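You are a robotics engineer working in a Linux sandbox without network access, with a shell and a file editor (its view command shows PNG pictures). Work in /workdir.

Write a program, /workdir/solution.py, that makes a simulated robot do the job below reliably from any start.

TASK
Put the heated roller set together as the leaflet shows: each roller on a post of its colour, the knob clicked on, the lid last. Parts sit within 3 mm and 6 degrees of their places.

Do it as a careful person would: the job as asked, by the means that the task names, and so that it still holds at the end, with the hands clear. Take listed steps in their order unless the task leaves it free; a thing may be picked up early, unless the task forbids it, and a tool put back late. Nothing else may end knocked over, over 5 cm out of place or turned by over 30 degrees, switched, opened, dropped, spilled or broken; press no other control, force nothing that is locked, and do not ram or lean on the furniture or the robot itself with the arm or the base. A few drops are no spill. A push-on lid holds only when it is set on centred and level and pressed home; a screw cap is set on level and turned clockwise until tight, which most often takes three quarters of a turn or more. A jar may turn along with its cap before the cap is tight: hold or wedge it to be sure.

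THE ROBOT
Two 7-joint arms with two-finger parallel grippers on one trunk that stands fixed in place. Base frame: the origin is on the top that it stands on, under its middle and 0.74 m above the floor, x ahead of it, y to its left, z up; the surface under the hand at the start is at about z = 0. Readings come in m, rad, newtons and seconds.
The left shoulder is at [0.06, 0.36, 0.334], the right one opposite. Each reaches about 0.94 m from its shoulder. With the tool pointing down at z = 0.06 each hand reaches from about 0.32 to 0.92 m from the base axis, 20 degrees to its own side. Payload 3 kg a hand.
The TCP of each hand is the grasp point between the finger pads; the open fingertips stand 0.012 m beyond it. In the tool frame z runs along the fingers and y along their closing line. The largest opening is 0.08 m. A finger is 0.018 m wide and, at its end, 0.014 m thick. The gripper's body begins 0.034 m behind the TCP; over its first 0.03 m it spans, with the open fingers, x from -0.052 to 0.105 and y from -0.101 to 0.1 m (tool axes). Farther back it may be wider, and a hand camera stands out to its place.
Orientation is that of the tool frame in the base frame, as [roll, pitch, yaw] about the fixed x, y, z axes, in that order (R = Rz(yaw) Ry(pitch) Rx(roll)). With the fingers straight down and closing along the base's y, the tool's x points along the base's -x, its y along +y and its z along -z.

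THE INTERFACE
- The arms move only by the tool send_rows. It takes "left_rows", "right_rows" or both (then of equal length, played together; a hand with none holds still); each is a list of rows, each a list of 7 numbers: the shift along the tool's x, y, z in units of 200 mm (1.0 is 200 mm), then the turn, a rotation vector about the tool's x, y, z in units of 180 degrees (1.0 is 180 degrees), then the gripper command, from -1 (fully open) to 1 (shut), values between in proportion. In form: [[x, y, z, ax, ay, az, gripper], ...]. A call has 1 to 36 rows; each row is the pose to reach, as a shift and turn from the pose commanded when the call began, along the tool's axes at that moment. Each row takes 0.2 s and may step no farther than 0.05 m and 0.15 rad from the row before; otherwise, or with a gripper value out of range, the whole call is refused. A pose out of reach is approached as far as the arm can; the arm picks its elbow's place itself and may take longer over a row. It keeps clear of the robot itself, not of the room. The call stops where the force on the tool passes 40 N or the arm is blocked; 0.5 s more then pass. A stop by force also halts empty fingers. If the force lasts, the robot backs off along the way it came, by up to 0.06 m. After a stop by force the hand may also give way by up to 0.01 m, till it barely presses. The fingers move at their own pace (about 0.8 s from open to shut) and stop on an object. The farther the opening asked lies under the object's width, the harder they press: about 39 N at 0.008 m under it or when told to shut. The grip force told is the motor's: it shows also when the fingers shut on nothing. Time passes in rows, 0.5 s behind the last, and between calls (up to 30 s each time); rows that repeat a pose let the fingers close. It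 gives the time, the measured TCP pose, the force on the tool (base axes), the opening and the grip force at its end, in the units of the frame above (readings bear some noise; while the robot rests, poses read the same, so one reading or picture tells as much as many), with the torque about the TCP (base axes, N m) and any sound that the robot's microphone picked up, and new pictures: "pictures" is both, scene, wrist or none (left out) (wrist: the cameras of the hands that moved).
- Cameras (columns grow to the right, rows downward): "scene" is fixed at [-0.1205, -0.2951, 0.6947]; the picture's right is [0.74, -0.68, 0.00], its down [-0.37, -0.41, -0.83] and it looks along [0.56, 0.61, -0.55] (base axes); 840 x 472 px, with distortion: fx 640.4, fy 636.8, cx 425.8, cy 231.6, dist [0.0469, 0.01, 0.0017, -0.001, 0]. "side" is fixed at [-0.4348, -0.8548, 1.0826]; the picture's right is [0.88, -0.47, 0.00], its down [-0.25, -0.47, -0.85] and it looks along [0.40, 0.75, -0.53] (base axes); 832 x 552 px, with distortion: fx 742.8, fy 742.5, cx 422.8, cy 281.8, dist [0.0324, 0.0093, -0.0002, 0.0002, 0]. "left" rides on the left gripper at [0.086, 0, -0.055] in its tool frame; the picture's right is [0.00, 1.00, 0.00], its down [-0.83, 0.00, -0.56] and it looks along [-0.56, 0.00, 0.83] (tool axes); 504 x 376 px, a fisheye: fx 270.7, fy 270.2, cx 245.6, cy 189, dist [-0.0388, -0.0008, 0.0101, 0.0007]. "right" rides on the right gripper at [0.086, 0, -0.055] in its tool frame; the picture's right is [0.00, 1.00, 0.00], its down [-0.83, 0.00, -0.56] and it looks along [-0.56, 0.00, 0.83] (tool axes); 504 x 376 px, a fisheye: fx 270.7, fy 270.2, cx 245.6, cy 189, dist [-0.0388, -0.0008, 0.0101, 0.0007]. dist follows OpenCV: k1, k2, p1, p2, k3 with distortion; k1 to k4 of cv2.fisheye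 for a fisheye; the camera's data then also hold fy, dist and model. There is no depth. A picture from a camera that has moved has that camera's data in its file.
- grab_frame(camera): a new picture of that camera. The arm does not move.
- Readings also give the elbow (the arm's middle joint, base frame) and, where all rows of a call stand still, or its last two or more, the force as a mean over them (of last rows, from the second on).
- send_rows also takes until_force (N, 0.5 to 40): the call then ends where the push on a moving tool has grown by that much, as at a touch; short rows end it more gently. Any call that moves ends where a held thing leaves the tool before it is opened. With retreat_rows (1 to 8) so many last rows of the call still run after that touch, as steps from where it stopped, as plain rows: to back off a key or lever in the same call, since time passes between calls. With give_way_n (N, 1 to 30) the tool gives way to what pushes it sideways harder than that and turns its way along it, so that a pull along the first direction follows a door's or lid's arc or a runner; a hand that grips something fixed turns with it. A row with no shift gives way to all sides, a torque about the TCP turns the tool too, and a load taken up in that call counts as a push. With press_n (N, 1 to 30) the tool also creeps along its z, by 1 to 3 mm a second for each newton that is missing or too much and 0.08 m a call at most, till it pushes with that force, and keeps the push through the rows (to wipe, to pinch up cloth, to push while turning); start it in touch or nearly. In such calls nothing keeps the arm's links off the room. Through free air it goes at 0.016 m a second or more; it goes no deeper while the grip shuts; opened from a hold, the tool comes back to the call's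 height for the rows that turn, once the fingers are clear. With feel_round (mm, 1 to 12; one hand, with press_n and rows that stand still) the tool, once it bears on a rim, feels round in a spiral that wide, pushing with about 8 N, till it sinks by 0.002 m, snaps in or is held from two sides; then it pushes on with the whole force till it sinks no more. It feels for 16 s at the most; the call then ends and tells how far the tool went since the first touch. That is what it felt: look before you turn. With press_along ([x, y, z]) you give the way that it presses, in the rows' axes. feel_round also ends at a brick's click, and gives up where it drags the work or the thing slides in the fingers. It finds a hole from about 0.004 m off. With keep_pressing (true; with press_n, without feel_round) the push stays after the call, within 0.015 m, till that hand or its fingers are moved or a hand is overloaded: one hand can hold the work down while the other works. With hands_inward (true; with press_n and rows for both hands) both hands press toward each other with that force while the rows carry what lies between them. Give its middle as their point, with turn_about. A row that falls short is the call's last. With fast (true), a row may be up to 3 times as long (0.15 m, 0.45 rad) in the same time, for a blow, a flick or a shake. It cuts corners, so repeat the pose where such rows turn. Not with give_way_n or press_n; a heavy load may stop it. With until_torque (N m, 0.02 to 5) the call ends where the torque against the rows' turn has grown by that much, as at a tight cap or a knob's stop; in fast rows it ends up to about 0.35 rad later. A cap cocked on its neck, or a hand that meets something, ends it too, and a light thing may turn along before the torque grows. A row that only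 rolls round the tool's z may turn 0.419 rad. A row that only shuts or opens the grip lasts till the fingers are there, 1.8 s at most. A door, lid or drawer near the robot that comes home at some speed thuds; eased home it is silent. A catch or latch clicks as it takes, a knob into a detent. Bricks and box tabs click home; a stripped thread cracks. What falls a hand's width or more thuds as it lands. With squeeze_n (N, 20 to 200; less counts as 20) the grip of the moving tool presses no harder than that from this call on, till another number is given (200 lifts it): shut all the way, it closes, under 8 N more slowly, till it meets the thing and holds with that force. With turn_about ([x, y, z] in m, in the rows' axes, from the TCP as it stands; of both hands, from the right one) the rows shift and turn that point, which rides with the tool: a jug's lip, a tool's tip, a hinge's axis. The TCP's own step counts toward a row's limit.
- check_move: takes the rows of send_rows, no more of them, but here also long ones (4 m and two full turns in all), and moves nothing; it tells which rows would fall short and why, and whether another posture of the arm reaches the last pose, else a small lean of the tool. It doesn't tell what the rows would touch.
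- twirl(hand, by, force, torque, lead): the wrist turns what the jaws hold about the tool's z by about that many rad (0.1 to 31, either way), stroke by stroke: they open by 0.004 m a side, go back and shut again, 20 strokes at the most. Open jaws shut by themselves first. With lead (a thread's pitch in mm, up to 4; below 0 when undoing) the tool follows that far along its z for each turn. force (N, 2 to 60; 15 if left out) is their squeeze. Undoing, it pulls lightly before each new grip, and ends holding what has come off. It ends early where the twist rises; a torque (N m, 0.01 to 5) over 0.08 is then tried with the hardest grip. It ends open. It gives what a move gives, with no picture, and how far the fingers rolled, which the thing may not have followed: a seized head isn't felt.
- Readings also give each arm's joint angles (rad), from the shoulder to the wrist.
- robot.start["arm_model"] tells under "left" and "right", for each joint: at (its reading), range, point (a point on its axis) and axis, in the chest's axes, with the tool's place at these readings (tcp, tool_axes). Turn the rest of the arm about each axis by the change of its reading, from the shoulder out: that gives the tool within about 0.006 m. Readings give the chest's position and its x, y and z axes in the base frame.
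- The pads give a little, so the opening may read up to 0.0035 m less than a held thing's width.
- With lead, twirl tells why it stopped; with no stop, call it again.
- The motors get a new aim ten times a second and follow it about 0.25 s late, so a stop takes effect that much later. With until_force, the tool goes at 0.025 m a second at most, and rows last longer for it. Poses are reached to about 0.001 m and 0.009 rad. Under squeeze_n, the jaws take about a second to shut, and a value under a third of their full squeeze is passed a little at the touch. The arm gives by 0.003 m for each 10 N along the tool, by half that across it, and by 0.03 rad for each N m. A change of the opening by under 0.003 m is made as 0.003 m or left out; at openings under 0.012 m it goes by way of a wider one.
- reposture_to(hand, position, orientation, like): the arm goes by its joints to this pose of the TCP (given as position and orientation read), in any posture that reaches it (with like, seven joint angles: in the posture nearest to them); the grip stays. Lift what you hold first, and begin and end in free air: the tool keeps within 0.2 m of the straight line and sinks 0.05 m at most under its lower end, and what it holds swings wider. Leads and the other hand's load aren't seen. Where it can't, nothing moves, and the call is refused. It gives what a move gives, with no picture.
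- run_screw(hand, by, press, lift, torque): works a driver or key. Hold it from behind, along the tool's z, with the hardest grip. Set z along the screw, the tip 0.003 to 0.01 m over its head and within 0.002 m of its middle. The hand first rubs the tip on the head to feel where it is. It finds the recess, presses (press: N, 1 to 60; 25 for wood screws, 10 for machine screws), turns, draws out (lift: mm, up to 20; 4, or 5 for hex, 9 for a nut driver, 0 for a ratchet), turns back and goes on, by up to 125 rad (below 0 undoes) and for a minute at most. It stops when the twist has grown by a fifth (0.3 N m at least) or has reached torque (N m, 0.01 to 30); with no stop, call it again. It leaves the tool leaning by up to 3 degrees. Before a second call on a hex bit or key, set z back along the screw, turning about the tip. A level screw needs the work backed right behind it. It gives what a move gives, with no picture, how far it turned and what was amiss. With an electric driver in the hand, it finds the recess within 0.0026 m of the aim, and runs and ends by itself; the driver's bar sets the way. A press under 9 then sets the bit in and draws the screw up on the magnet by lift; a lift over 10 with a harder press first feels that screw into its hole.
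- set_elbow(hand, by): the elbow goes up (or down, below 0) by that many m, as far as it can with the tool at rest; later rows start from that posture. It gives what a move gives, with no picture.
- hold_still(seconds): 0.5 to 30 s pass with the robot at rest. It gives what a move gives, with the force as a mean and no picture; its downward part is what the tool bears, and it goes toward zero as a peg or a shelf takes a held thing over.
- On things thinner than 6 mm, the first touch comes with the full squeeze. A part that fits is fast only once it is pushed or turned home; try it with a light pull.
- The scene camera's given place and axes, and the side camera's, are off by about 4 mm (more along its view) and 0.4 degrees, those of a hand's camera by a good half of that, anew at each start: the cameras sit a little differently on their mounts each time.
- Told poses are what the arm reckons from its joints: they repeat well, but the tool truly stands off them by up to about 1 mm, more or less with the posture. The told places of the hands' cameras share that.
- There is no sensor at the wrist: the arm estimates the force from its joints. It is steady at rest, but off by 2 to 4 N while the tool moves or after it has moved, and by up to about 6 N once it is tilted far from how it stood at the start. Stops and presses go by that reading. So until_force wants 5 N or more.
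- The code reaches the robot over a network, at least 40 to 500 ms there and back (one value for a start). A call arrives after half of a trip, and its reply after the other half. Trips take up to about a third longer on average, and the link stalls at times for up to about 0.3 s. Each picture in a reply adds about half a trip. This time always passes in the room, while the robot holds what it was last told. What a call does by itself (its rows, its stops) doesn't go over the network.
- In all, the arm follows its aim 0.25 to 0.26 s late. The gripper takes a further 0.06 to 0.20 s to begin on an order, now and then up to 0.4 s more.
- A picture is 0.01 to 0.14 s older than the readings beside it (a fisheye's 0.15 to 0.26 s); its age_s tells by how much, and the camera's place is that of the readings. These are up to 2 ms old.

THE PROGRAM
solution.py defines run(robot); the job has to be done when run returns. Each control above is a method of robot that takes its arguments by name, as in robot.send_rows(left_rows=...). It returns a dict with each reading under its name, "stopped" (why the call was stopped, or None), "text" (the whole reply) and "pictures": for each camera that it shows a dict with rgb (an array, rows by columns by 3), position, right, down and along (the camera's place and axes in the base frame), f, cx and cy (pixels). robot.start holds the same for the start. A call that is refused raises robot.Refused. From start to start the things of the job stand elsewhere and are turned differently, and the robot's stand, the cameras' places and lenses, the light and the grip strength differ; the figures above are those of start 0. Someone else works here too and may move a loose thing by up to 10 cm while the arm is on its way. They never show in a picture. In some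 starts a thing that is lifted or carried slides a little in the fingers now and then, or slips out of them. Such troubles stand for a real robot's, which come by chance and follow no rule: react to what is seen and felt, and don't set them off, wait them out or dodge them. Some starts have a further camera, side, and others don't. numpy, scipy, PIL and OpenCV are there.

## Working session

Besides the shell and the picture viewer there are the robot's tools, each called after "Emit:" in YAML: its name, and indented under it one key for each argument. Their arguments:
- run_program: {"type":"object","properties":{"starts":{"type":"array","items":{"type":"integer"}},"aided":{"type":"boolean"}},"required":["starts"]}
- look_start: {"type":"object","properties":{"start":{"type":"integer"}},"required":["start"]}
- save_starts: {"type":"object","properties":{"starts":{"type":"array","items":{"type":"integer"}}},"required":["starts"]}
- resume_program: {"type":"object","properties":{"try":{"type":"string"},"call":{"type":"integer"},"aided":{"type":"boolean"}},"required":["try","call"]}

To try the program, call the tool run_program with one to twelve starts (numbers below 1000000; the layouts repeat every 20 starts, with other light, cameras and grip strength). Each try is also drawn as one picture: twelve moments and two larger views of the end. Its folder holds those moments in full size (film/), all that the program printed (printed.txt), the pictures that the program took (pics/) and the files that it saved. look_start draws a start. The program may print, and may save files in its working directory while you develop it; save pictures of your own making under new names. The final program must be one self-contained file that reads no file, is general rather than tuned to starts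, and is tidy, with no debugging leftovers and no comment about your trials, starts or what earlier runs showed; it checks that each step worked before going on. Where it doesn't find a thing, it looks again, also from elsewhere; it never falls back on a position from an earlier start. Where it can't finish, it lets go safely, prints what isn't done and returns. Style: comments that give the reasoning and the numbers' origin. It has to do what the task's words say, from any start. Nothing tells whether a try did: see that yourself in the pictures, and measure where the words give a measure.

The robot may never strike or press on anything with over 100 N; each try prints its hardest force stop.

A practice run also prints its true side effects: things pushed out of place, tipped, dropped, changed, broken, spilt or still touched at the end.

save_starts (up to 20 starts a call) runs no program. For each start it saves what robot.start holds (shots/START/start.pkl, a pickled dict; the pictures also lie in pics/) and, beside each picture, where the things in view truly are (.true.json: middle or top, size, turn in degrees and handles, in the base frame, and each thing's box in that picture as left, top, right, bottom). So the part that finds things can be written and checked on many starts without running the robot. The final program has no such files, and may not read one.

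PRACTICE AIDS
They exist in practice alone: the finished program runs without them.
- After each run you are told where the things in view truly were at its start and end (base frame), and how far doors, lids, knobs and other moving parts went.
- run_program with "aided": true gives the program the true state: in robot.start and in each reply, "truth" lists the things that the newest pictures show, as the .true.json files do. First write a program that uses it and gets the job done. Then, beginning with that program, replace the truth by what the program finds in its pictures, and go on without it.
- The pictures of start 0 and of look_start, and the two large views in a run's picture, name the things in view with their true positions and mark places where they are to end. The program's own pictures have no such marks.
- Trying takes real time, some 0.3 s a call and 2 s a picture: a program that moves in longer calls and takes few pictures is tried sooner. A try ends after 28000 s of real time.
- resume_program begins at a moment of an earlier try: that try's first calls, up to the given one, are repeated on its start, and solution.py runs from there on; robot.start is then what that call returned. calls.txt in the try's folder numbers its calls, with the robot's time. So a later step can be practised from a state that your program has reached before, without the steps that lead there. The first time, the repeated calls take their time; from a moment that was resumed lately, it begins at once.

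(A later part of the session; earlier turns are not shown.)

View /workdir/runs/014_start31/film.png

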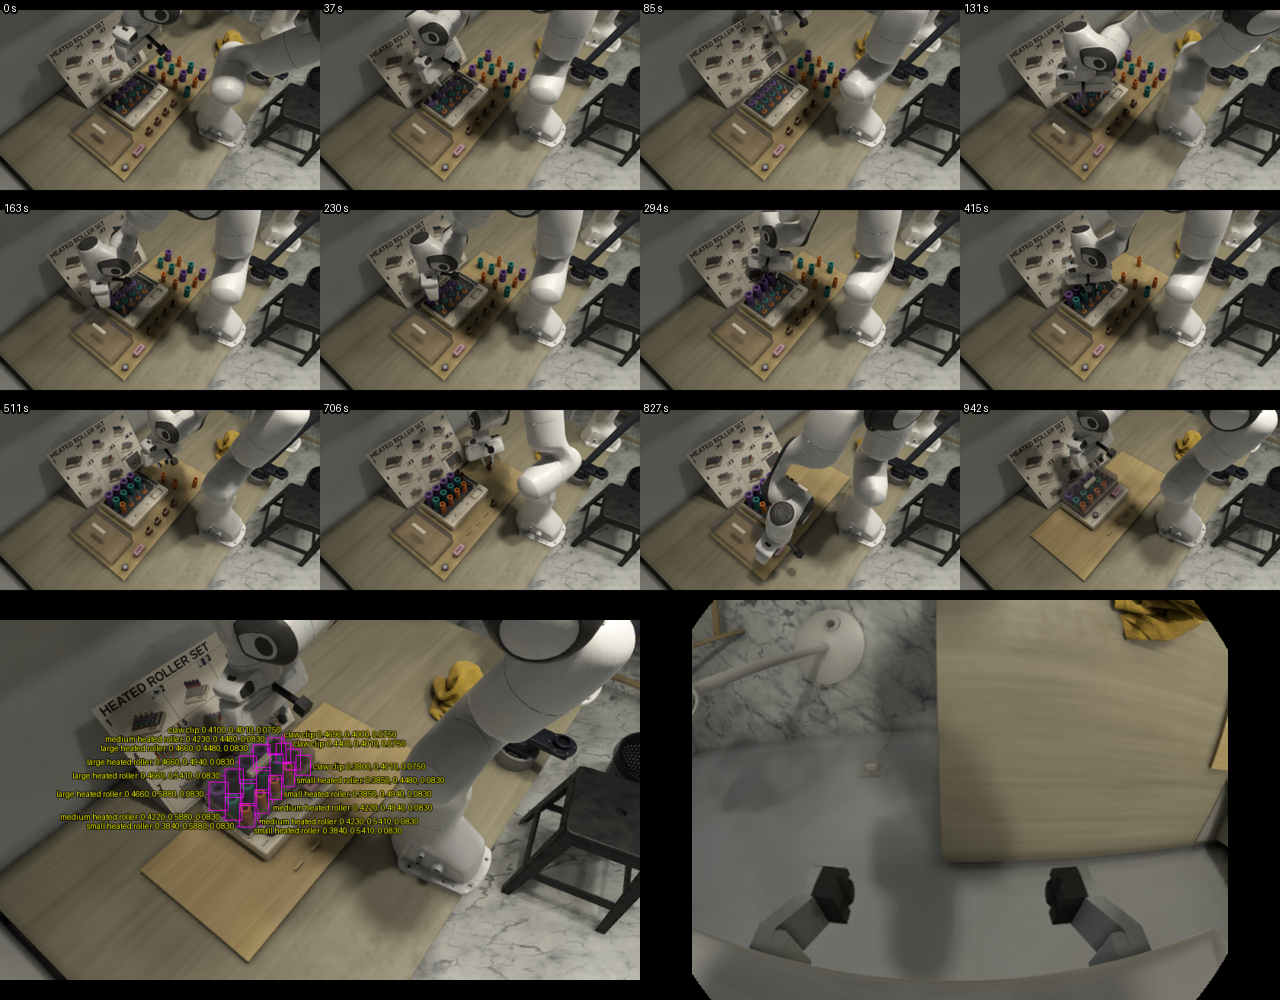

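```bash
cd /workdir; L=runs/014_start31/log.txt; wc -l $L; grep -v '^  #' $L | cut -c1-170 | head -190
```

```text
784 runs/014_start31/log.txt
    fit base 0.92 1082 at [401.  499.5  54.7] by [-0.   0.5  4.7  0.  -0.   0.2]
    fit base 0.58 1201 at [401.1 452.4  54.4] by [ 0.1 -1.6  4.4  0.  -0.   0.2]
    fit base 0.58 951 at [400.8 546.6  54.8] by [-0.2 -0.4  4.8  0.  -0.   0.2]
    fit base 0.96 2449 at [400.5 496.5  53.6] by [-0.5 -3.  -1.1 -0.  -0.  -0.2]
BASE [400.5 496.5  53.6  -0.   -0.1  -0. ] mount [-1.7  0.1  1.4  0.3 -0.2  0. ]
PARTS False 25.4s 7
    purple roller [441.6 321.5  44. ] tilt 0 yaw -3 1.05 275
    purple roller [225.3 183.   42.8] tilt 0 yaw -13 1.03 136
    purple roller [297.7 252.4  44. ] tilt 0 yaw 2 1.01 222
    purple roller [441.6 183.4  44.1] tilt 0 yaw 1 1.02 141
    teal roller [225.6 321.5  43.8] tilt 0 yaw 3 1.05 242
    teal roller [441.6 252.4  44. ] tilt 0 yaw -0 1.05 222
    teal roller [297.5 183.2  43.5] tilt 0 yaw 1 1.04 133
    teal roller [369.6 252.5  44. ] tilt 0 yaw 8 1.05 229
    orange roller [369.7 321.6  43.9] tilt 0 yaw 10 1.05 233
    orange roller [297.8 321.4  43.8] tilt 0 yaw 4 1.05 215
    orange roller [369.7 183.2  43. ] tilt 0 yaw -1 1.05 128
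    orange roller [225.7 252.2  43.7] tilt 0 yaw -0 1.03 138
    tin [220.9 680.7  25.8] tilt 0 yaw 2 0.91 190
    clip [240.2 591.8  35.6] tilt 0 yaw -90 1.13 247
    clip [240.  411.2  35.5] tilt 0 yaw 91 1.11 314
    clip [240.4 471.4  36.1] tilt 0 yaw 91 1.14 317
    clip [240.6 531.5  35.9] tilt 0 yaw 90 1.06 288
    knob [221.  766.1  22. ] tilt 0 yaw -1 0.92 64
PARTS False 3.1s 11
    purple roller [441.6 321.4  44. ] tilt 0 yaw -3 1.05 393
    purple roller [225.3 183.   42.8] tilt 0 yaw -13 1.04 135
    purple roller [297.7 252.4  44. ] tilt 0 yaw 2 1.02 221
    purple roller [441.5 183.4  44.2] tilt 0 yaw 0 1.03 253
    teal roller [225.7 321.6  43.8] tilt 0 yaw 3 1.05 244
    teal roller [441.5 252.5  44.1] tilt 0 yaw -0 1.05 347
    teal roller [297.6 183.3  43.6] tilt 0 yaw 1 1.04 180
    teal roller [369.6 252.5  44.1] tilt 0 yaw 8 1.05 326
    orange roller [369.7 321.5  43.9] tilt 0 yaw 11 1.05 293
    orange roller [297.8 321.4  43.8] tilt 0 yaw 4 1.05 215
    orange roller [369.6 183.3  43.4] tilt 0 yaw -1 1.05 216
    orange roller [225.7 252.2  43.7] tilt 0 yaw -0 1.03 138
    tin [219.8 681.5  25.7] tilt 0 yaw 2 0.88 258
    clip [240.1 591.8  35.5] tilt 0 yaw -90 1.07 283
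    clip [240.  411.2  35.5] tilt 0 yaw 91 1.14 314
    clip [240.4 471.4  36.1] tilt 0 yaw 91 1.14 316
    clip [240.6 531.5  35.9] tilt 0 yaw 90 1.06 289
    knob [220.8 766.1  22. ] tilt 0 yaw -1 0.98 111
PARTS True 4.5s 16
    purple roller [441.6 321.4  44.1] tilt 0 yaw -3 1.05 563
    purple roller [225.3 183.4  43.4] tilt 0 yaw -13 1.01 278
    purple roller [297.7 252.7  44.1] tilt 0 yaw 2 1.02 435
    purple roller [441.5 183.4  44. ] tilt 0 yaw -0 1.03 404
    teal roller [225.6 321.6  43.9] tilt 0 yaw 3 1.05 489
    teal roller [441.5 252.5  44.1] tilt 0 yaw -1 1.05 507
    teal roller [297.6 183.5  43.9] tilt 0 yaw 1 1.00 308
    teal roller [369.6 252.6  44.1] tilt 0 yaw 8 1.05 510
    orange roller [369.7 321.6  44. ] tilt 0 yaw 11 1.05 458
    orange roller [297.7 321.6  44. ] tilt 0 yaw 4 1.05 394
    orange roller [369.5 183.5  43.5] tilt 0 yaw -0 1.05 339
    orange roller [225.6 252.6  43.7] tilt 0 yaw -1 1.03 333
    tin [219.6 681.7  25.4] tilt 0 yaw 2 0.84 296
    clip [240.2 591.8  35.5] tilt 0 yaw -90 1.00 344
    clip [240.1 411.4  35.8] tilt 0 yaw 90 1.13 536
    clip [240.3 471.5  35.9] tilt 0 yaw 91 1.17 495
    clip [240.6 531.5  35.9] tilt 0 yaw 90 1.04 383
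    knob [220.8 766.1  22. ] tilt 0 yaw -1 0.98 103
    lid [385.8 728.8  58.6] tilt 0 yaw -0 0.82 297
SPOTS [240.   48.2   0. ] [281.6  76.3   0. ] [318.6  29.    0. ] [355.5 -18.2   0. ] [362.1  68.2   0. ] [405.3  26.6   0. ] [448.3  77.9   0. ] [377.9 191.   13.6] [398
MOVE purple roller [441.6 321.4  44.1] yaw -18 lean -0 -> [465.5 589.5  84.6] yaw 45 lean -0 final cost 0.1 w35 tcp [ 0.  0. 57.] 1.5s
    fit purple roller 0.99 115 at [441.2 321.2  13.4] by [-0.5 -0.1  0.3 -0.1  0.  -1.4]
    fit purple roller 1.00 23 at [297.4 251.2  13.2] by [-0.3 -1.4  0.1 -0.   0.  -0.3]
    fit purple roller 1.00 70 at [441.3 183.4  13.2] by [-0.2  0.   0.2 -0.   0.  -0.6]
    fit teal roller 1.00 86 at [441.3 252.4  13.2] by [-0.3 -0.1  0.1 -0.1 -0.   0.6]
    fit teal roller 0.98 104 at [369.6 252.6  13.3] by [-0.1  0.   0.1 -0.1  0.1 -0.6]
    fit orange roller 0.99 89 at [369.6 321.4  13. ] by [-0.1 -0.2 -0.1 -0.   0.2 -0.4]
    fit orange roller 0.00 0 at [297.8 321.6  13. ] by [0. 0. 0. 0. 0. 0.]
    fit orange roller 1.00 21 at [369.7 183.7  12.5] by [ 0.   0.3 -0.  -0.   0.  -0.1]
    fit purple roller 0.86 115 at [466.5 590.4 110.6] by [ 0.6  0.7 -0.8  0.1 -2.3  0. ]
    fit base 1.00 342 at [400.4 496.7  53.6] by [-0.   0.2  0.1 -0.   0.   0. ]
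    fit purple roller 0.83 109 at [466.  590.  110.1] by [0.4 0.2 0.2 0.1 0.2 0. ]
    fit base 1.00 357 at [400.7 496.5  53.6] by [ 0.2  0.   0.  -0.  -0.   0. ]
    fit purple roller 0.93 75 at [465.8 589.   53.8] by [ 0.3 -0.4  0.2 -0.   0.  -0.8]
MOVE purple roller [441.5 183.4  44. ] yaw -45 lean -0 -> [465.5 542.5  84.6] yaw 45 lean -0 final cost 1.1 w35 tcp [ 0.  0. 57.] 1.1s
    fit purple roller 0.00 0 at [297.7 252.6  13.1] by [0. 0. 0. 0. 0. 0.]
    fit purple roller 0.98 113 at [441.6 183.5  13.3] by [ 0.2  0.1  0.2 -0.1  0.1  0. ]
    fit teal roller 1.00 105 at [441.7 252.4  13.7] by [ 0.  -0.1  0.5  0.  -0.  -0.9]
    fit teal roller 0.98 49 at [297.9 182.9  13. ] by [ 0.3 -0.7  0.1  0.1  0.1 -0.4]
    fit teal roller 1.00 42 at [370.5 252.1  13.2] by [ 0.7 -0.6  0.1  0.   0.  -0.1]
    fit orange roller 0.00 0 at [369.9 321.6  13. ] by [0. 0. 0. 0. 0. 0.]
    fit orange roller 0.97 96 at [370.1 183.2  12.7] by [ 0.5 -0.2  0.1 -0.   0.1  0.4]
    fit purple roller 0.77 96 at [467.  544.3 110.1] by [-0.2  0.8 -0.9  0.5 -2.  -0. ]
    fit base 0.98 414 at [400.8 496.8  53.5] by [ 0.4  0.3 -0.1  0.   0.  -0. ]
    fit purple roller 0.98 52 at [465.3 542.   53.9] by [-0.2 -0.4  0.3 -0.  -0.   0.4]
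MOVE purple roller [297.7 252.7  44.1] yaw -28 lean 20 -> [465.4 495.5  84.6] yaw -45 lean 20 final cost 2.5 w35 tcp [ 1.2 -0.7 56.8] 0.5s
    fit purple roller 0.93 94 at [226.1 183.3  12.9] by [ 0.8 -0.   0.5 -0.1 -0.   1. ]
    fit purple roller 1.00 98 at [297.8 252.5  13.4] by [ 0.1 -0.2  0.3  0.   0.  -0.8]
    fit teal roller 1.00 85 at [226.  321.3  13.3] by [ 0.4 -0.4  0.4 -0.1  0.   0.7]
    fit teal roller 0.00 0 at [441.6 252.5  13.1] by [-0.  0.  0.  0.  0.  0.]
    fit teal roller 1.00 46 at [297.7 183.3  12.8] by [ 0.1 -0.2 -0.1 -0.   0.  -0.1]
    fit teal roller 1.00 28 at [369.9 252.   13.2] by [ 0.1 -0.6  0.  -0.  -0.  -0.1]
    fit orange roller 1.00 60 at [370.1 321.4  13.1] by [ 0.2 -0.3  0.1  0.  -0.   0.2]
    fit orange roller 0.99 77 at [297.9 321.2  12.9] by [ 0.2 -0.4 -0.1  0.1  0.  -0.1]
    fit orange roller 1.00 28 at [370.4 182.9  12.6] by [ 0.8 -0.6  0.1 -0.  -0.   0. ]
    fit orange roller 1.00 72 at [226.1 252.3  12.9] by [ 0.5 -0.3  0.3 -0.1 -0.   0.5]
    fit purple roller 0.82 74 at [466.  495.9 110.8] by [ 1.4  1.2 -0.3  0.3 -0.5  0.2]
    fit base 0.99 412 at [401.  496.9  53.4] by [ 0.5  0.4 -0.1  0.  -0.  -0. ]
    fit purple roller 0.96 47 at [466.3 495.7  53.9] by [0.9 0.3 0.3 0.  0.  0.3]
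MOVE purple roller [225.3 183.4  43.4] yaw -58 lean 25 -> [465.4 448.5  84.6] yaw -60 lean 25 final cost 3.3 w35 tcp [ 1.2 -1.2 56.6] 0.2s
    fit purple roller 0.95 93 at [226.1 183.3  12.8] by [ 0.8 -0.1  0.3  0.1 -0.  -1.3]
    fit teal roller 1.00 85 at [226.  321.3  13.2] by [ 0.4 -0.5  0.3  0.   0.   0.4]
    fit teal roller 0.77 30 at [298.1 183.6  12.9] by [ 0.4  0.1  0.   0.  -0.   0.3]
    fit teal roller 1.00 44 at [369.8 252.6  13.3] by [ 0.  -0.   0.1 -0.  -0.   0.1]
    fit orange roller 1.00 74 at [298.2 321.5  13.1] by [ 0.4 -0.2  0.1  0.1  0.  -0. ]
    fit orange roller 1.00 11 at [370.2 183.2  12.6] by [ 0.6 -0.2  0.1 -0.  -0.  -0.1]
    fit orange roller 1.00 70 at [226.  252.3  12.9] by [ 0.4 -0.3  0.2  0.1  0.1 -0.1]
    fit purple roller 0.95 83 at [465.6 448.9 109.9] by [ 1.1  1.  -0.3  0.   0.1  0.1]
    fit base 0.99 366 at [401.2 496.7  53.2] by [ 0.7  0.2 -0.3  0.  -0.  -0. ]
    fit purple roller 1.00 62 at [466.4 448.9  54.2] by [ 1.   0.4  0.6  0.  -0.  -0.6]
MOVE teal roller [441.5 252.5  44.1] yaw -31 lean -0 -> [422.5 589.5  84.6] yaw 30 lean -0 final cost 0.0 w29 tcp [ 0.  0. 57.] 1.4s
    fit teal roller 0.98 106 at [441.7 252.8  13.5] by [ 0.   0.3  0.4 -0.  -0.  -0.5]
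    fit teal roller 1.00 37 at [298.2 183.1  13. ] by [ 0.6 -0.4  0.1  0.   0.  -0.3]
    fit teal roller 0.99 107 at [370.1 253.   13.9] by [ 0.5  0.4  0.8 -0.1  0.2  0.1]
    fit orange roller 1.00 44 at [370.4 321.7  13.1] by [0.6 0.  0.  0.1 0.1 0.2]
    fit orange roller 0.00 0 at [297.8 321.6  13. ] by [0. 0. 0. 0. 0. 0.]
    fit orange roller 1.00 82 at [370.1 183.4  12.8] by [ 0.5 -0.1  0.2 -0.   0.1 -1. ]
    fit teal roller 0.90 116 at [423.8 589.7 111. ] by [ 0.4  0.9 -1.   0.6 -2.  -0. ]
    fit base 0.99 314 at [400.9 496.9  53.6] by [ 0.4  0.4  0.   0.   0.  -0. ]
    fit teal roller 0.97 68 at [422.4 589.   54. ] by [-0.1 -0.5  0.4  0.   0.1  1. ]
PRINT Looking again: no teal roller can be gripped
PARTS True 2.2s 4
    purple roller [465.9 589.6  84.4] tilt 0 yaw 60 1.03 49
    purple roller [466.7 448.9  84.2] tilt 0 yaw -16 0.98 77
    purple roller [466.2 495.6  84.6] tilt 0 yaw -15 1.04 84
    purple roller [466.1 542.7  84.5] tilt 0 yaw 91 1.01 77
    teal roller [226.  321.6  43.9] tilt 0 yaw 3 1.05 154
    teal roller [422.9 589.8  84.5] tilt 0 yaw 60 1.01 69
    teal roller [297.9 183.5  43.8] tilt 0 yaw 1 1.05 129
    teal roller [369.9 252.7  44.1] tilt 0 yaw 8 1.05 158
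    orange roller [370.1 321.7  43.9] tilt 0 yaw 12 1.05 142
    orange roller [298.1 321.4  43.9] tilt 0 yaw 4 1.05 151
    orange roller [370.  183.6  43.6] tilt 0 yaw -0 1.02 110
    orange roller [225.9 252.4  43.7] tilt 0 yaw -1 1.03 116
    tin [219.9 681.8  25.3] tilt 0 yaw 2 0.85 110
    clip [240.4 592.   35.5] tilt 0 yaw -89 1.28 130
    clip [240.4 411.6  35.9] tilt 0 yaw 92 1.17 174
    clip [240.4 471.8  35.7] tilt 0 yaw 92 1.18 171
    clip [240.7 531.8  35.9] tilt 0 yaw 91 1.11 143
    knob [221.1 766.4  22. ] tilt 0 yaw -1 0.91 68
    lid [385.9 729.2  58.6] tilt 0 yaw 0 0.58 51
MOVE teal roller [369.9 252.7  44.1] yaw -37 lean 5 -> [422.5 542.5  84.6] yaw 45 lean 5 final cost 3.2 w29 tcp [ 0.2 -0.2 57. ] 0.9s
    fit teal roller 0.00 0 at [226.  321.7  12.9] by [0. 0. 0. 0. 0. 0.]
    fit teal roller 1.00 94 at [298.1 183.4  13.3] by [ 0.1  0.   0.4 -0.1  0.1  0.4]
    fit teal roller 1.00 99 at [369.9 252.6  13.5] by [-0.2 -0.1  0.4 -0.1  0.   0.3]
    fit orange roller 1.00 90 at [370.2 321.5  13.2] by [-0.1 -0.3  0.3  0.1  0.1 -0.9]
    fit orange roller 0.95 42 at [298.5 321.6  12.8] by [ 0.3  0.1 -0.   0.1 -0.  -0.2]
    fit orange roller 0.98 53 at [370.3 182.7  12.6] by [ 0.1 -0.8  0.  -0.   0.   0.1]
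    fit orange roller 0.97 32 at [226.6 252.6  12.7] by [ 0.7  0.2 -0.1  0.1  0.   0.4]
    fit teal roller 0.87 94 at [423.6 542.7 110.3] by [-0.   0.7 -1.1  0.8 -1.2  0.2]
    fit base 0.99 342 at [400.8 496.8  53.2] by [ 0.3  0.3 -0.3  0.   0.   0. ]
    fit teal roller 1.00 53 at [422.4 541.9  54. ] by [-0.1 -0.6  0.5  0.1  0.1 -0. ]
MOVE teal roller [297.9 183.5  43.8] yaw -44 lean 10 -> [422.4 495.5  84.6] yaw -45 lean 10 final cost 4.5 w29 tcp [ 0.  0. 53.] 0.5s
    fit teal roller 0.00 0 at [226.  321.7  12.9] by [0. 0. 0. 0. 0. 0.]
    fit teal roller 0.98 97 at [297.8 183.5  13.5] by [-0.2  0.1  0.6  0.1  0.1  0.1]
    fit orange roller 1.00 54 at [370.5 321.7  13.1] by [ 0.2 -0.1  0.2  0.1  0.   0. ]
    fit orange roller 0.98 63 at [298.2 321.4  13.1] by [ 0.  -0.   0.2  0.1  0.   0.9]
    fit orange roller 1.00 16 at [370.6 183.1  12.6] by [ 0.4 -0.4  0.1 -0.  -0.   0.1]
    fit orange roller 1.00 46 at [226.  252.2  12.8] by [ 0.1 -0.2  0.1 -0.1  0.2 -0.3]
    fit teal roller 0.93 84 at [423.1 496.5 109.2] by [ 1.5  1.3 -0.3 -0.2 -0.7 -0.1]
    fit base 0.99 255 at [400.8 497.   53.5] by [ 0.3  0.5 -0.   0.  -0.  -0. ]
    fit teal roller 0.95 56 at [422.8 496.5  53.9] by [ 0.4  1.   0.3 -0.   0.   0.4]
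MOVE teal roller [226.  321.6  43.9] yaw -42 lean 40 -> [405.3  26.6  31. ] yaw -60 lean 40 STAGE cost 18.2 w29 tcp [ 3.6 -3.6 59.1] 1.6s
    fit teal roller 1.00 71 at [225.7 321.8  13.3] by [-0.3  0.1  0.4  0.1  0.1  0. ]
    fit orange roller 0.00 0 at [370.4 321.8  12.9] by [ 0. -0.  0.  0.  0.  0.]
    fit orange roller 1.00 4 at [298.  321.1  12.9] by [-0.3 -0.3 -0.  -0.   0.   0. ]
    fit orange roller 0.00 0 at [226.  252.4  12.7] by [-0.  0. -0.  0.  0.  0.]
    fit clip 0.71 77 at [241.5 411.4  13.3] by [ 1.2 -0.2  0.1 -0.   0.   0.1]
    fit clip 0.81 81 at [241.  471.4  13. ] by [ 0.7 -0.3  0.   0.   0.  -0.8]
    fit teal roller 0.95 87 at [405.9  26.    7.1] by [ 1.   0.8 -1.2  0.4 -0.9  0.7]
    fit teal roller 1.00 67 at [404.8  26.6   2.5] by [-1.2 -0.3 -0.  -0.1 -0.1  0.1]
MOVE teal roller [405.9  27.   33.5] yaw -60 lean -0 -> [422.4 448.5  84.6] yaw 45 lean -0 final cost 1.2 w29 tcp [ 0.  0. 57.] 0.5s
    fit teal roller 1.00 100 at [404.4  27.9   2.1] by [-1.6  1.  -0.4 -0.2 -0.   0.2]
    fit orange roller 0.00 0 at [370.1 183.5  12.6] by [-0.  0.  0.  0.  0.  0.]
    fit teal roller 0.90 89 at [423.6 450.7 108.5] by [-1.   0.8 -0.3  0.3 -2.2 -0. ]
    fit base 0.95 271 at [400.8 496.6  53.8] by [ 0.3  0.   0.2  0.   0.  -0. ]
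    fit teal roller 0.95 55 at [422.3 447.9  54.1] by [-0.1 -0.6  0.5  0.   0.   0.5]
MOVE orange roller [370.  183.6  43.6] yaw -45 lean 5 -> [384.5 589.5  84.5] yaw 15 lean 5 final cost 0.1 w24 tcp [ 0.2 -0.2 57. ] 1.3s
    fit orange roller 1.00 58 at [370.  321.6  13.1] by [-0.3 -0.2  0.2  0.1  0.1  1.1]
    fit orange roller 0.00 0 at [298.2 321.4  12.9] by [0. 0. 0. 0. 0. 0.]
    fit orange roller 1.00 89 at [369.8 183.5  12.7] by [-0.3 -0.   0.1 -0.1  0.   0. ]
    fit orange roller 0.00 0 at [226.  252.4  12.7] by [-0.  0. -0.  0.  0.  0.]
    fit orange roller 0.91 95 at [386.6 590.8 110. ] by [-0.6  1.6 -1.   0.5 -1.1  0.1]
    fit base 0.99 185 at [400.9 497.2  53.5] by [ 0.4  0.7 -0.   0.  -0.  -0. ]
    fit orange roller 0.95 62 at [384.1 589.7  53.6] by [-0.4  0.2  0.1  0.   0.   0.6]
MOVE orange roller [370.1 321.7  43.9] yaw -18 lean 10 -> [384.5 542.5  84.5] yaw 15 lean 10 final cost 1.3 w24 tcp [ 0.6 -0.3 56.9] 0.7s
```

```bash
cd /workdir; cp solution.py tmp/sol_014.py; L=runs/014_start31/log.txt; n=$(grep -n 'MOVE clip' $L | head -1 | cut -d: -f1); tail -n +$n $L | grep -v 'roller' | grep -E 'MOVE|fit|until|PRINT|END|CHECK|REPO|PARTS' | cut -c1-150; grep -n -B1 -A14 'MOVE purple' $L | sed -n 14,15p; sed -n '/MOVE purple roller .441.6 321/,/MOVE purple roller .441.5/p' $L | grep '#' | cut -c1-140
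```

```text
MOVE clip [240.4 592.   35.5] yaw 91 lean 15 -> [469.9 401.2  76.4] yaw -0 lean 15 final cost 4.5 w19 tcp [-2.1  0.  49.7] 0.4s
    fit tin 0.89 35 at [220.2 682.8  12.3] by [ 0.3  1.   0.  -0.   0.  -1.8]
    fit clip 0.38 105 at [239.6 592.6  12.7] by [-0.7  0.7 -0.  -0.  -0.  -2.5]
    fit clip 0.36 50 at [240.4 472.8  12.8] by [ 0.   1.1 -0.2  0.  -0.   0.3]
    fit clip 0.51 97 at [239.8 532.1  13.1] by [-0.9  0.3 -0.1 -0.  -0.1  0.3]
  #316 t601 n9 [240.  595.1  62.5] err [0.2 0.3 0. ] w29.0 F [ 0.3 -0.7  2.1] {'until_force': 8}  
    fit clip 0.41 116 at [469.6 401.6  77. ] by [ 0.5  0.2  2.8 -0.3 -0.4  0.1]
    fit base 0.94 139 at [400.5 497.5  53.6] by [ 0.   0.9  0.1 -0.   0.  -0. ]
  #323 t615 n15 [474.  401.4 102.6] err [ 0.6 -0.5  1.6] w18.3 F [ 1.1 -0.8  1.9] {'until_force': 6} STOP 
    fit clip 0.45 78 at [470.  401.3  53.6] by [ 0.1  0.1 -0.1  0.  -0.   4.1]
MOVE clip [240.7 531.8  35.9] yaw 91 lean 30 -> [398.3 236.9  36.3] yaw -30 lean 30 STAGE cost 14.4 w19 tcp [ 2.   0.  45.5] 6.2s
    fit tin 0.00 0 at [219.9 681.8  12.2] by [ 0.  0. -0.  0.  0.  0.]
    fit clip 0.45 99 at [240.6 412.7  13.1] by [ 0.2  1.  -0.   0.  -0.  -2.7]
    fit clip 0.41 88 at [240.7 471.9  12.9] by [ 0.4  0.2 -0.   0.   0.   0.8]
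    fit clip 0.49 92 at [240.7 532.6  13. ] by [ 0.1  0.9 -0.1 -0.   0.   0.4]
  #332 t634 n10 [240.5 534.6  58.7] err [-0.3 -0.1  0.2] w29.3 F [-0.3 -1.7  2.2] {'until_force': 8}  
    fit clip 0.38 94 at [397.1 238.2  18.5] by [ 0.3  0.1  1.5  0.   0.9 -0.3]
  #339 t647 n12 [400.9 234.9  58.8] err [ 0.4 -0.7 16.4] w18.3 F [-0.3  0.3  2.7] {'until_force': 6} STOP 
    fit clip 0.51 96 at [397.8 238.2  12. ] by [-0.8  1.8 -0.   0.1 -0.   3.4]
MOVE clip [398.7 236.3  34.7] yaw -30 lean 5 -> [439.9 401.2  76.4] yaw -0 lean 5 final cost 1.1 w19 tcp [ 0.3  0.  46. ] 0.4s
    fit clip 0.57 120 at [398.7 238.6  12.1] by [ 0.1  2.4  0.1 -0.1  0.1 -3. ]
  #349 t659 n9 [399.3 238.1  58.9] err [ 0.1 -0.3  0.8] w29.3 F [ 0.1 -0.3  2.1] {'until_force': 8}  
    fit clip 0.64 88 at [438.9 402.   82.1] by [ 0.7  1.2 -2.9 -0.4 -0.   0.2]
    fit base 0.91 115 at [400.9 497.3  53.5] by [ 0.4  0.8 -0.1 -0.  -0.  -0. ]
  #356 t670 n17 [442.6 401.  109.2] err [ 1.4  0.2 16.9] w18.3 F [-0.4 -0.4  2.9] {'until_force': 6} STOP 
  #357 t671 n9 [442.1 400.9 109.1] err [ 0.9  0.1 16.8] w18.3 F [-0.3  0.1  2. ] {'until_force': 12} STOP 
  #360 t674 n11 [440.8 401.3 106.9] err [-0.4 -0.5 14.6] w18.3 F [ 0.2 -1.6  1.4] {'until_force': 6} STOP 
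  #361 t676 n8 [440.7 400.9  98.3] err [-0.5 -0.9  6. ] w18.3 F [ 0.4 -0.7  2.1] {'until_force': 12} STOP 
    fit clip 0.43 54 at [442.5 402.4  53.7] by [ 2.6  1.2  0.1  0.  -0.   2.7]
MOVE clip [240.4 471.8  35.7] yaw 92 lean 40 -> [398.3 236.9  36.3] yaw -30 lean 40 STAGE cost 18.6 w19 tcp [ 2.6  0.  45.1] 3.3s
    fit clip 0.34 82 at [240.5 412.3  13. ] by [ 0.1  0.7 -0.2  0.  -0.  -2.5]
    fit clip 0.41 81 at [240.8 472.8  12.9] by [ 0.5  1.1 -0.   0.   0.  -1.3]
  #370 t694 n10 [240.7 475.3  58.1] err [-0.2 -0.1  0.1] w29.3 F [-0.5 -1.1  1.7] {'until_force': 8}  
    fit clip 0.40 75 at [399.4 237.2  17.5] by [-0.1 -0.   2.9  0.  -3.  -0.2]
  #377 t706 n12 [401.9 234.6  58.5] err [-0.3 -0.1 15.6] w18.3 F [0.4 1.5 3. ] {'until_force': 6} STOP 
    fit clip 0.64 77 at [397.4 239.   10.9] by [-0.5  2.6 -0.3 -0.1 -0.  -1. ]
MOVE clip [398.  236.6  33.9] yaw -30 lean -0 -> [409.9 401.2  76.3] yaw -0 lean -0 final cost 1.5 w19 tcp [ 0.  0. 50.] 0.3s
    fit clip 0.65 127 at [396.7 239.   11.2] by [-1.2  2.6  0.  -0.1  0.1 -3.9]
  #387 t719 n9 [396.4 238.6  61. ] err [-0.5 -0.8 -0.2] w29.3 F [0.1 0.  2.2] {'until_force': 8}  
    fit clip 0.47 90 at [409.6 402.2  82.1] by [ 0.6  1.1 -2.3 -0.2 -0.1  0.1]
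    fit base 0.91 69 at [401.  497.5  53.5] by [ 0.5  1.  -0.1 -0.  -0.  -0. ]
  #394 t730 n17 [411.1 401.2 108.8] err [ 0.1  0.  12.7] w18.3 F [-0.5 -0.6  2.4] {'until_force': 6} STOP 
  #395 t732 n7 [410.7 401.3 100.8] err [-0.3  0.1  4.7] w18.3 F [-1.3 -0.2  2.2] {'until_force': 12} STOP 
    fit clip 0.43 76 at [409.8 402.2  53.5] by [-0.1  1.  -0.1 -0.  -0.  -0.2]
MOVE clip [240.4 411.6  35.9] yaw 92 lean 55 -> [398.3 236.9  36.3] yaw -30 lean 55 STAGE cost 27.0 w19 tcp [ 6.6  0.  46.6] 2.3s
    fit clip 0.59 82 at [241.5 412.5  13.2] by [ 1.2  0.9  0.  -0.   0.1 -0.9]
  #404 t748 n10 [242.1 418.3  60.1] err [ 0.4 -0.7  0.3] w29.3 F [-1.2 -2.8  2.7] {'until_force': 8}  
    fit clip 0.59 71 at [396.1 238.4  18.6] by [ 0.6 -0.1  1.9  0.1  1.  -0.2]
  #411 t761 n12 [405.4 233.   60.4] err [ 0.2 -0.  17.4] w18.3 F [0.3 1.4 3.3] {'until_force': 6} STOP 
    fit clip 0.67 85 at [400.2 239.4  12.9] by [ 1.7  2.2 -0.1  0.  -0.  -0.5]
MOVE clip [398.5 237.   35.7] yaw -30 lean 5 -> [379.9 401.2  76.3] yaw -0 lean 5 final cost 1.1 w19 tcp [ 0.3  0.  46. ] 0.2s
    fit clip 0.55 116 at [399.9 239.6  13.1] by [ 1.4  2.5  0.1 -0.1  0.1 -1.6]
  #421 t774 n9 [400.  239.2  59.6] err [-0.3  0.   0.5] w29.3 F [-0.2  0.4  1.9] {'until_force': 8}  
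    fit clip 0.44 73 at [381.8 401.5  77. ] by [-0.4  0.8  2.1  0.  -1.2  0.1]
    fit base 0.79 29 at [401.  497.4  53.5] by [ 0.5  0.9 -0.1 -0.  -0.  -0. ]
  #428 t786 n15 [380.7 401.5  99.8] err [0.5 0.2 2.6] w18.3 F [-0.1  0.9  2.9] {'until_force': 6} STOP 
    fit clip 0.52 66 at [382.3 402.4  53.8] by [ 2.4  1.2  0.2  0.  -0.   2. ]
MOVE knob [221.1 766.4  22. ] yaw -1 lean -15 -> [328.5 576.6  61.6] yaw -30 lean -15 final cost 3.3 w26 tcp [-2.1  0.  20.7] 0.4s
    fit tin 1.00 89 at [221.2 681.3  12.7] by [ 1.3 -0.6  0.5 -0.  -0.  -2.1]
    fit knob 0.92 89 at [220.6 766.8  13.7] by [-0.6  0.4 -0.3  0.   0.  -0.2]
  #437 t801 n14 [218.4 766.9  34. ] err [-0.1  0.1 -0.4] w36.2 F [-0.5 -0.6  1.2] {'until_force': 8}  
    fit knob 0.62 97 at [329.4 578.2  67.2] by [ 0.4  1.4 -0.  -0.1 -0.1  0. ]
    fit base 1.00 14 at [400.7 497.   53.5] by [ 0.3  0.5 -0.1  0.   0.   0. ]
  #444 t812 n10 [326.5 577.1  75.1] err [0.1 0.3 6.4] w24.9 F [0.  0.4 1.5] {'until_force': 6} STOP 
  #445 t814 n17 [326.7 577.5  75.1] err [ 0.2  0.4 16. ] w24.9 F [ 0.5 -1.2  0.2] {'until_force': 15} STOP 
  #446 t817 n17 [326.6 577.   69.9] err [-0.1 -0.5 10.8] w24.9 F [-1.2 -1.2  3.7] {'until_force': 25} STOP : snap
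    fit knob 0.78 101 at [329.1 577.1  53.3] by [ 0.5  0.5 -0.2  0.   0.  -0.4]
MOVE tin [219.9 681.8  25.3] yaw 2 lean -10 -> [448.3  77.9  13.1] yaw -60 lean -10 STAGE cost 16.0 w52 tcp [-0.7  0.  24.9] 2.4s
    fit tin 1.00 103 at [221.1 681.7  12.8] by [ 1.2 -0.1  0.6  0.  -0.  -2.4]
  #455 t832 n14 [220.  681.8  37.5] err [-0.5  0.1 -0.2] w62.1 F [ 0.5 -0.1  1.6] {'until_force': 8}  
    fit tin 0.96 137 at [449.   80.8   6.6] by [ 1.6  0.9 -1.  -0.   0.5 -0. ]
  #463 t847 n13 [448.2  77.   25.6] err [ 0.4  0.1 19.6] w51.3 F [-0.3  0.   1.2] {'until_force': 6} STOP 
    fit tin 0.97 119 at [449.   77.8   1. ] by [ 0.3 -0.1 -0.6 -0.   0.   0.3]
MOVE tin [448.7  77.9  14.7] yaw -60 lean 10 -> [328.4 426.3  66.6] yaw -0 lean 10 final cost 5.5 w52 tcp [ 1.4  0.  28.9] 0.1s
    fit tin 1.00 89 at [448.8  78.3   1.7] by [0.  0.3 0.1 0.1 0.  0.4]
  #473 t860 n15 [449.   77.   30.2] err [-0.4 -0.  -0.4] w62.3 F [-0.2 -0.3  2.9] {'until_force': 8}  
    fit tin 0.93 121 at [330.2 428.   67. ] by [-1.5  1.7 -0.4  0.  -0.5 -0.3]
    fit base 1.00 16 at [400.9 496.8  53.6] by [ 0.5  0.3  0.   0.   0.  -0. ]
  #480 t872 n10 [329.  425.   88.8] err [ 0.5  0.1 11.8] w51.3 F [-1.3  0.2  1.1] {'until_force': 6} STOP 
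  #481 t874 n6 [328.5 425.2  82.3] err [0.  0.3 5.3] w51.3 F [-1.1  0.1  2. ] {'until_force': 12} STOP 
    fit tin 0.93 72 at [329.5 426.4  53.2] by [ 1.1  0.1 -0.3  0.   0.  -0.7]
PARTS True 2.6s 4
MOVE lid [386.  729.8  58.7] yaw 2 lean 0 -> [424.2 496.5  99.7] yaw 90 lean 0 final cost 0.8 w16 tcp [ 0.  0. 89.] 0.1s
    fit lid 0.82 110 at [386.1 728.9  12.8] by [ 0.1 -1.   0.3  0.  -0.  -1.8]
  #504 t913 n7 [386.7 728.4 102. ] err [ 0.6 -0.4  0.2] w26.1 F [0.  0.1 2.8] {'until_force': 8}  
    fit lid 0.78 76 at [424.3 498.7 122.6] by [-1.6 -0.  -1.  -0.1  0.   0. ]
  #511 t932 n36 [424.6 495.6 146.4] err [0.5 0.2 6. ] w15.9 F [-0.2  2.3 -0.2] {'until_force': 6} STOP 
  #512 t934 n5 [424.4 495.9 141.2] err [0.3 0.5 4.7] w15.9 F [-0.3 -0.4  1.2] {'until_force': 12} STOP 
    fit lid 0.85 108 at [424.6 496.9  53.4] by [ 0.3  0.4 -0.2 -0.  -0.   0. ]
PRINT The set is together.
END calls 517 cpu 96 real 1149
129-  #57 t146 n1 [441.  321.6 104.9] err [-0.   0.1  0.1] w44.9 F [0.8 0.  0.7]   
130-  #58 t148 n7 [441.  321.7  70.1] err [-0.   0.2 -0.3] w44.9 F [1.1 0.7 1.9] {'until_force': 8}  
  #54 t142 n16 [441.1 321.7 219.2] err [-0.4  0.2 -1.4] w80.0 F [0.4 0.8 0.1]   
  #55 t144 n6 [441.4 320.9 104.4] err [-0.1 -0.6 -0.7] w44.9 F [ 0.4 -0.8  2.1]   
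  #56 t144 n1 [441.4 320.8 104.8] err [ 0.  -0.1  0.4] w44.9 F [ 0.  -0.7  2. ] {'pictures': 'wrist'}  
  #57 t146 n1 [441.  321.6 104.9] err [-0.   0.1  0.1] w44.9 F [0.8 0.  0.7]   
  #58 t148 n7 [441.  321.7  70.1] err [-0.   0.2 -0.3] w44.9 F [1.1 0.7 1.9] {'until_force': 8}  
  #59 t149 n1 [440.9 321.6  70.3] err [-0.1 -0.1  0.2] w33.9 F [0.9 0.3 1.9]   
  #60 t151 n6 [440.8 321.4 170.9] err [-0.1 -0.2  0.3] w33.9 F [ 1.4 -0.9 -1.8]   
  #61 t154 n14 [465.1 590.2 170.5] err [-0.2  0.8 -0.1] w33.9 F [ 0.9 -2.   0.6]   
  #62 t155 n1 [465.  588.8 166.9] err [-0.3 -0.6  0.4] w33.9 F [ 2.  -0.5  2.4]   
  #63 t156 n1 [465.2 588.8 166.6] err [ 0.2  0.  -0.3] w33.9 F [ 2.  -0.7  1.9] {'pictures': 'wrist'}  
  #64 t157 n1 [466.6 589.4 167.2] err [ 0.4 -0.1  0.6] w33.9 F [ 0.8 -1.1  0.2]   
  #65 t162 n32 [465.9 589.  128.1] err [-0.3 -0.5 23.4] w33.9 F [ 0.3 -1.   1.5] {'until_force': 6} STOP 
  #66 t163 n12 [465.7 588.9 125.1] err [-0.5 -0.6 20.4] w33.9 F [ 0.3 -0.7  2.1] {'until_force': 12} STOP 
  #67 t164 n1 [465.8 589.4 128.6] err [ 0.1  0.5 -0.5] w33.9 F [-0.9 -2.  -1.6]   
  #68 t165 n1 [465.8 589.4 128.6] err [-0.4 -1.1 -0. ] w33.9 F [-1.  -2.2 -1.5]   
  #69 t166 n12 [465.8 589.4 128.6] err [-0.4 -1.1 23.9] w33.9 F [-3.3 -3.9  1. ] {'until_force': 6} STOP 
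  #70 t167 n12 [465.8 589.4 128.8] err [-0.4 -1.1 24.1] w33.9 F [-2.6 -3.8  0.8] {'until_force': 12} STOP 
  #71 t168 n1 [466.  589.1 132.2] err [ 0.2 -0.3 -0.6] w33.9 F [-1.2 -3.4 -0.8]   
  #72 t169 n1 [466.  589.5 132.1] err [-0.2  1.  -0.1] w33.9 F [-3.6 -3.4  0.4]   
  #73 t170 n14 [466.1 589.4 130.5] err [-0.1  0.9 25.8] w33.9 F [-0.3  0.6  0.1] {'until_force': 6} STOP 
  #74 t171 n13 [466.1 589.  127.5] err [-0.1  0.5 22.8] w33.9 F [0.  0.6 1.3] {'until_force': 12} STOP 
  #75 t172 n1 [466.2 589.5 131.1] err [ 0.1  0.5 -0.4] w33.9 F [-2.5 -1.  -0.5]   
  #76 t173 n1 [466.3 589.1 131.4] err [-0.9 -0.4  0.3] w33.9 F [-3.7  0.  -0.3]   
  #77 t174 n14 [466.5 589.3 131.3] err [-0.7 -0.2 26.6] w33.9 F [-2.7 -1.4  1. ] {'until_force': 6} STOP 
  #78 t175 n14 [466.6 588.9 128.6] err [-0.6 -0.6 23.9] w33.9 F [-4.3 -2.3  4.3] {'until_force': 12} STOP 
  #79 t176 n1 [466.4 588.9 129.9] err [-0.2  0.  -2.7] w33.9 F [-4.  -0.4 -1.5]   
  #80 t177 n1 [466.6 589.7 130.9] err [1.4 0.2 1. ] w33.9 F [-1.8  0.  -1.5]   
  #81 t178 n14 [466.6 589.7 130.9] err [ 1.4  0.2 26.2] w33.9 F [0.8 0.4 0. ] {'until_force': 6} STOP 
  #82 t180 n14 [466.2 589.1 127.9] err [ 1.  -0.4 23.2] w33.9 F [ 0.  -0.9  0.4] {'until_force': 12} STOP 
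  #83 t180 n1 [466.4 589.7 131.6] err [ 0.2  0.6 -0.3] w33.9 F [-2.5 -2.  -1.5]   
  #84 t182 n2 [467.  589.8 166.7] err [0.8 0.5 1. ] w33.9 F [ 0.7  0.1 -2.2]   
  #85 t182 n1 [467.  589.9 166.3] err [ 0.   0.1 -0.4] w33.9 F [ 0.7  0.1 -2.2] {'pictures': 'wrist'}  
  #86 t183 n1 [466.6 588.6 165.8] err [-0.3 -0.9 -0.5] w33.9 F [ 0.2  1.3 -1.1]   
  #87 t188 n31 [466.3 589.  131.9] err [-0.6 -0.5 27.1] w33.9 F [ 0.3 -1.1 -0.1] {'until_force': 6} STOP 
  #88 t190 n14 [466.5 588.9 125.7] err [-0.4 -0.6 20.9] w33.9 F [-1.7 -1.7  1.3] {'until_force': 12} STOP 
  #89 t190 n1 [466.3 589.2 129. ] err [-0.2  0.3 -0.7] w33.9 F [-1.6 -2.2 -1.9]   
  #90 t191 n1 [466.5 589.2 129. ] err [-1.6 -1.5  0. ] w33.9 F [-6.4 -5.6 -0.8]   
  #91 t192 n13 [466.7 589.3 129.5] err [-1.4 -1.4 24.7] w33.9 F [-6.3 -5.1  2.3] {'until_force': 6} STOP 
  #92 t194 n13 [466.9 589.4 129.8] err [-1.2 -1.3 25. ] w33.9 F [-4.7 -5.   4.3] {'until_force': 12} STOP 
  #93 t194 n1 [467.2 589.4 130.8] err [ 0.3  0.  -3. ] w33.9 F [-4.4 -4.6 -1.7]   
  #94 t195 n1 [467.  589.4 132.4] err [1.3 1.1 1.6] w33.9 F [-2.3 -2.5 -0.3]   
  #95 t196 n14 [466.6 589.2 127.4] err [ 0.9  0.9 22.6] w33.9 F [-0.3 -0.9  1.9] {'until_force': 6} STOP 
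  #96 t200 n12 [466.  588.4 110.3] err [0.3 0.1 5.5] w33.9 F [ 0.2 -0.5  2.7] {'until_force': 12} STOP 
  #97 t201 n1 [467.  589.3 110.4] err [1.  0.9 0.1] w40.0 F [-0.4 -0.1  2.4]   
  #98 t202 n5 [466.5 589.2 150.1] err [-0.5 -0.1 -0.3] w40.0 F [ 0.6 -0.2 -1.6]   
  #99 t203 n1 [466.4 589.3 150.2] err [-0.1  0.1  0.1] w40.0 F [ 0.7 -0.1 -1.8] {'pictures': 'wrist'}  
```

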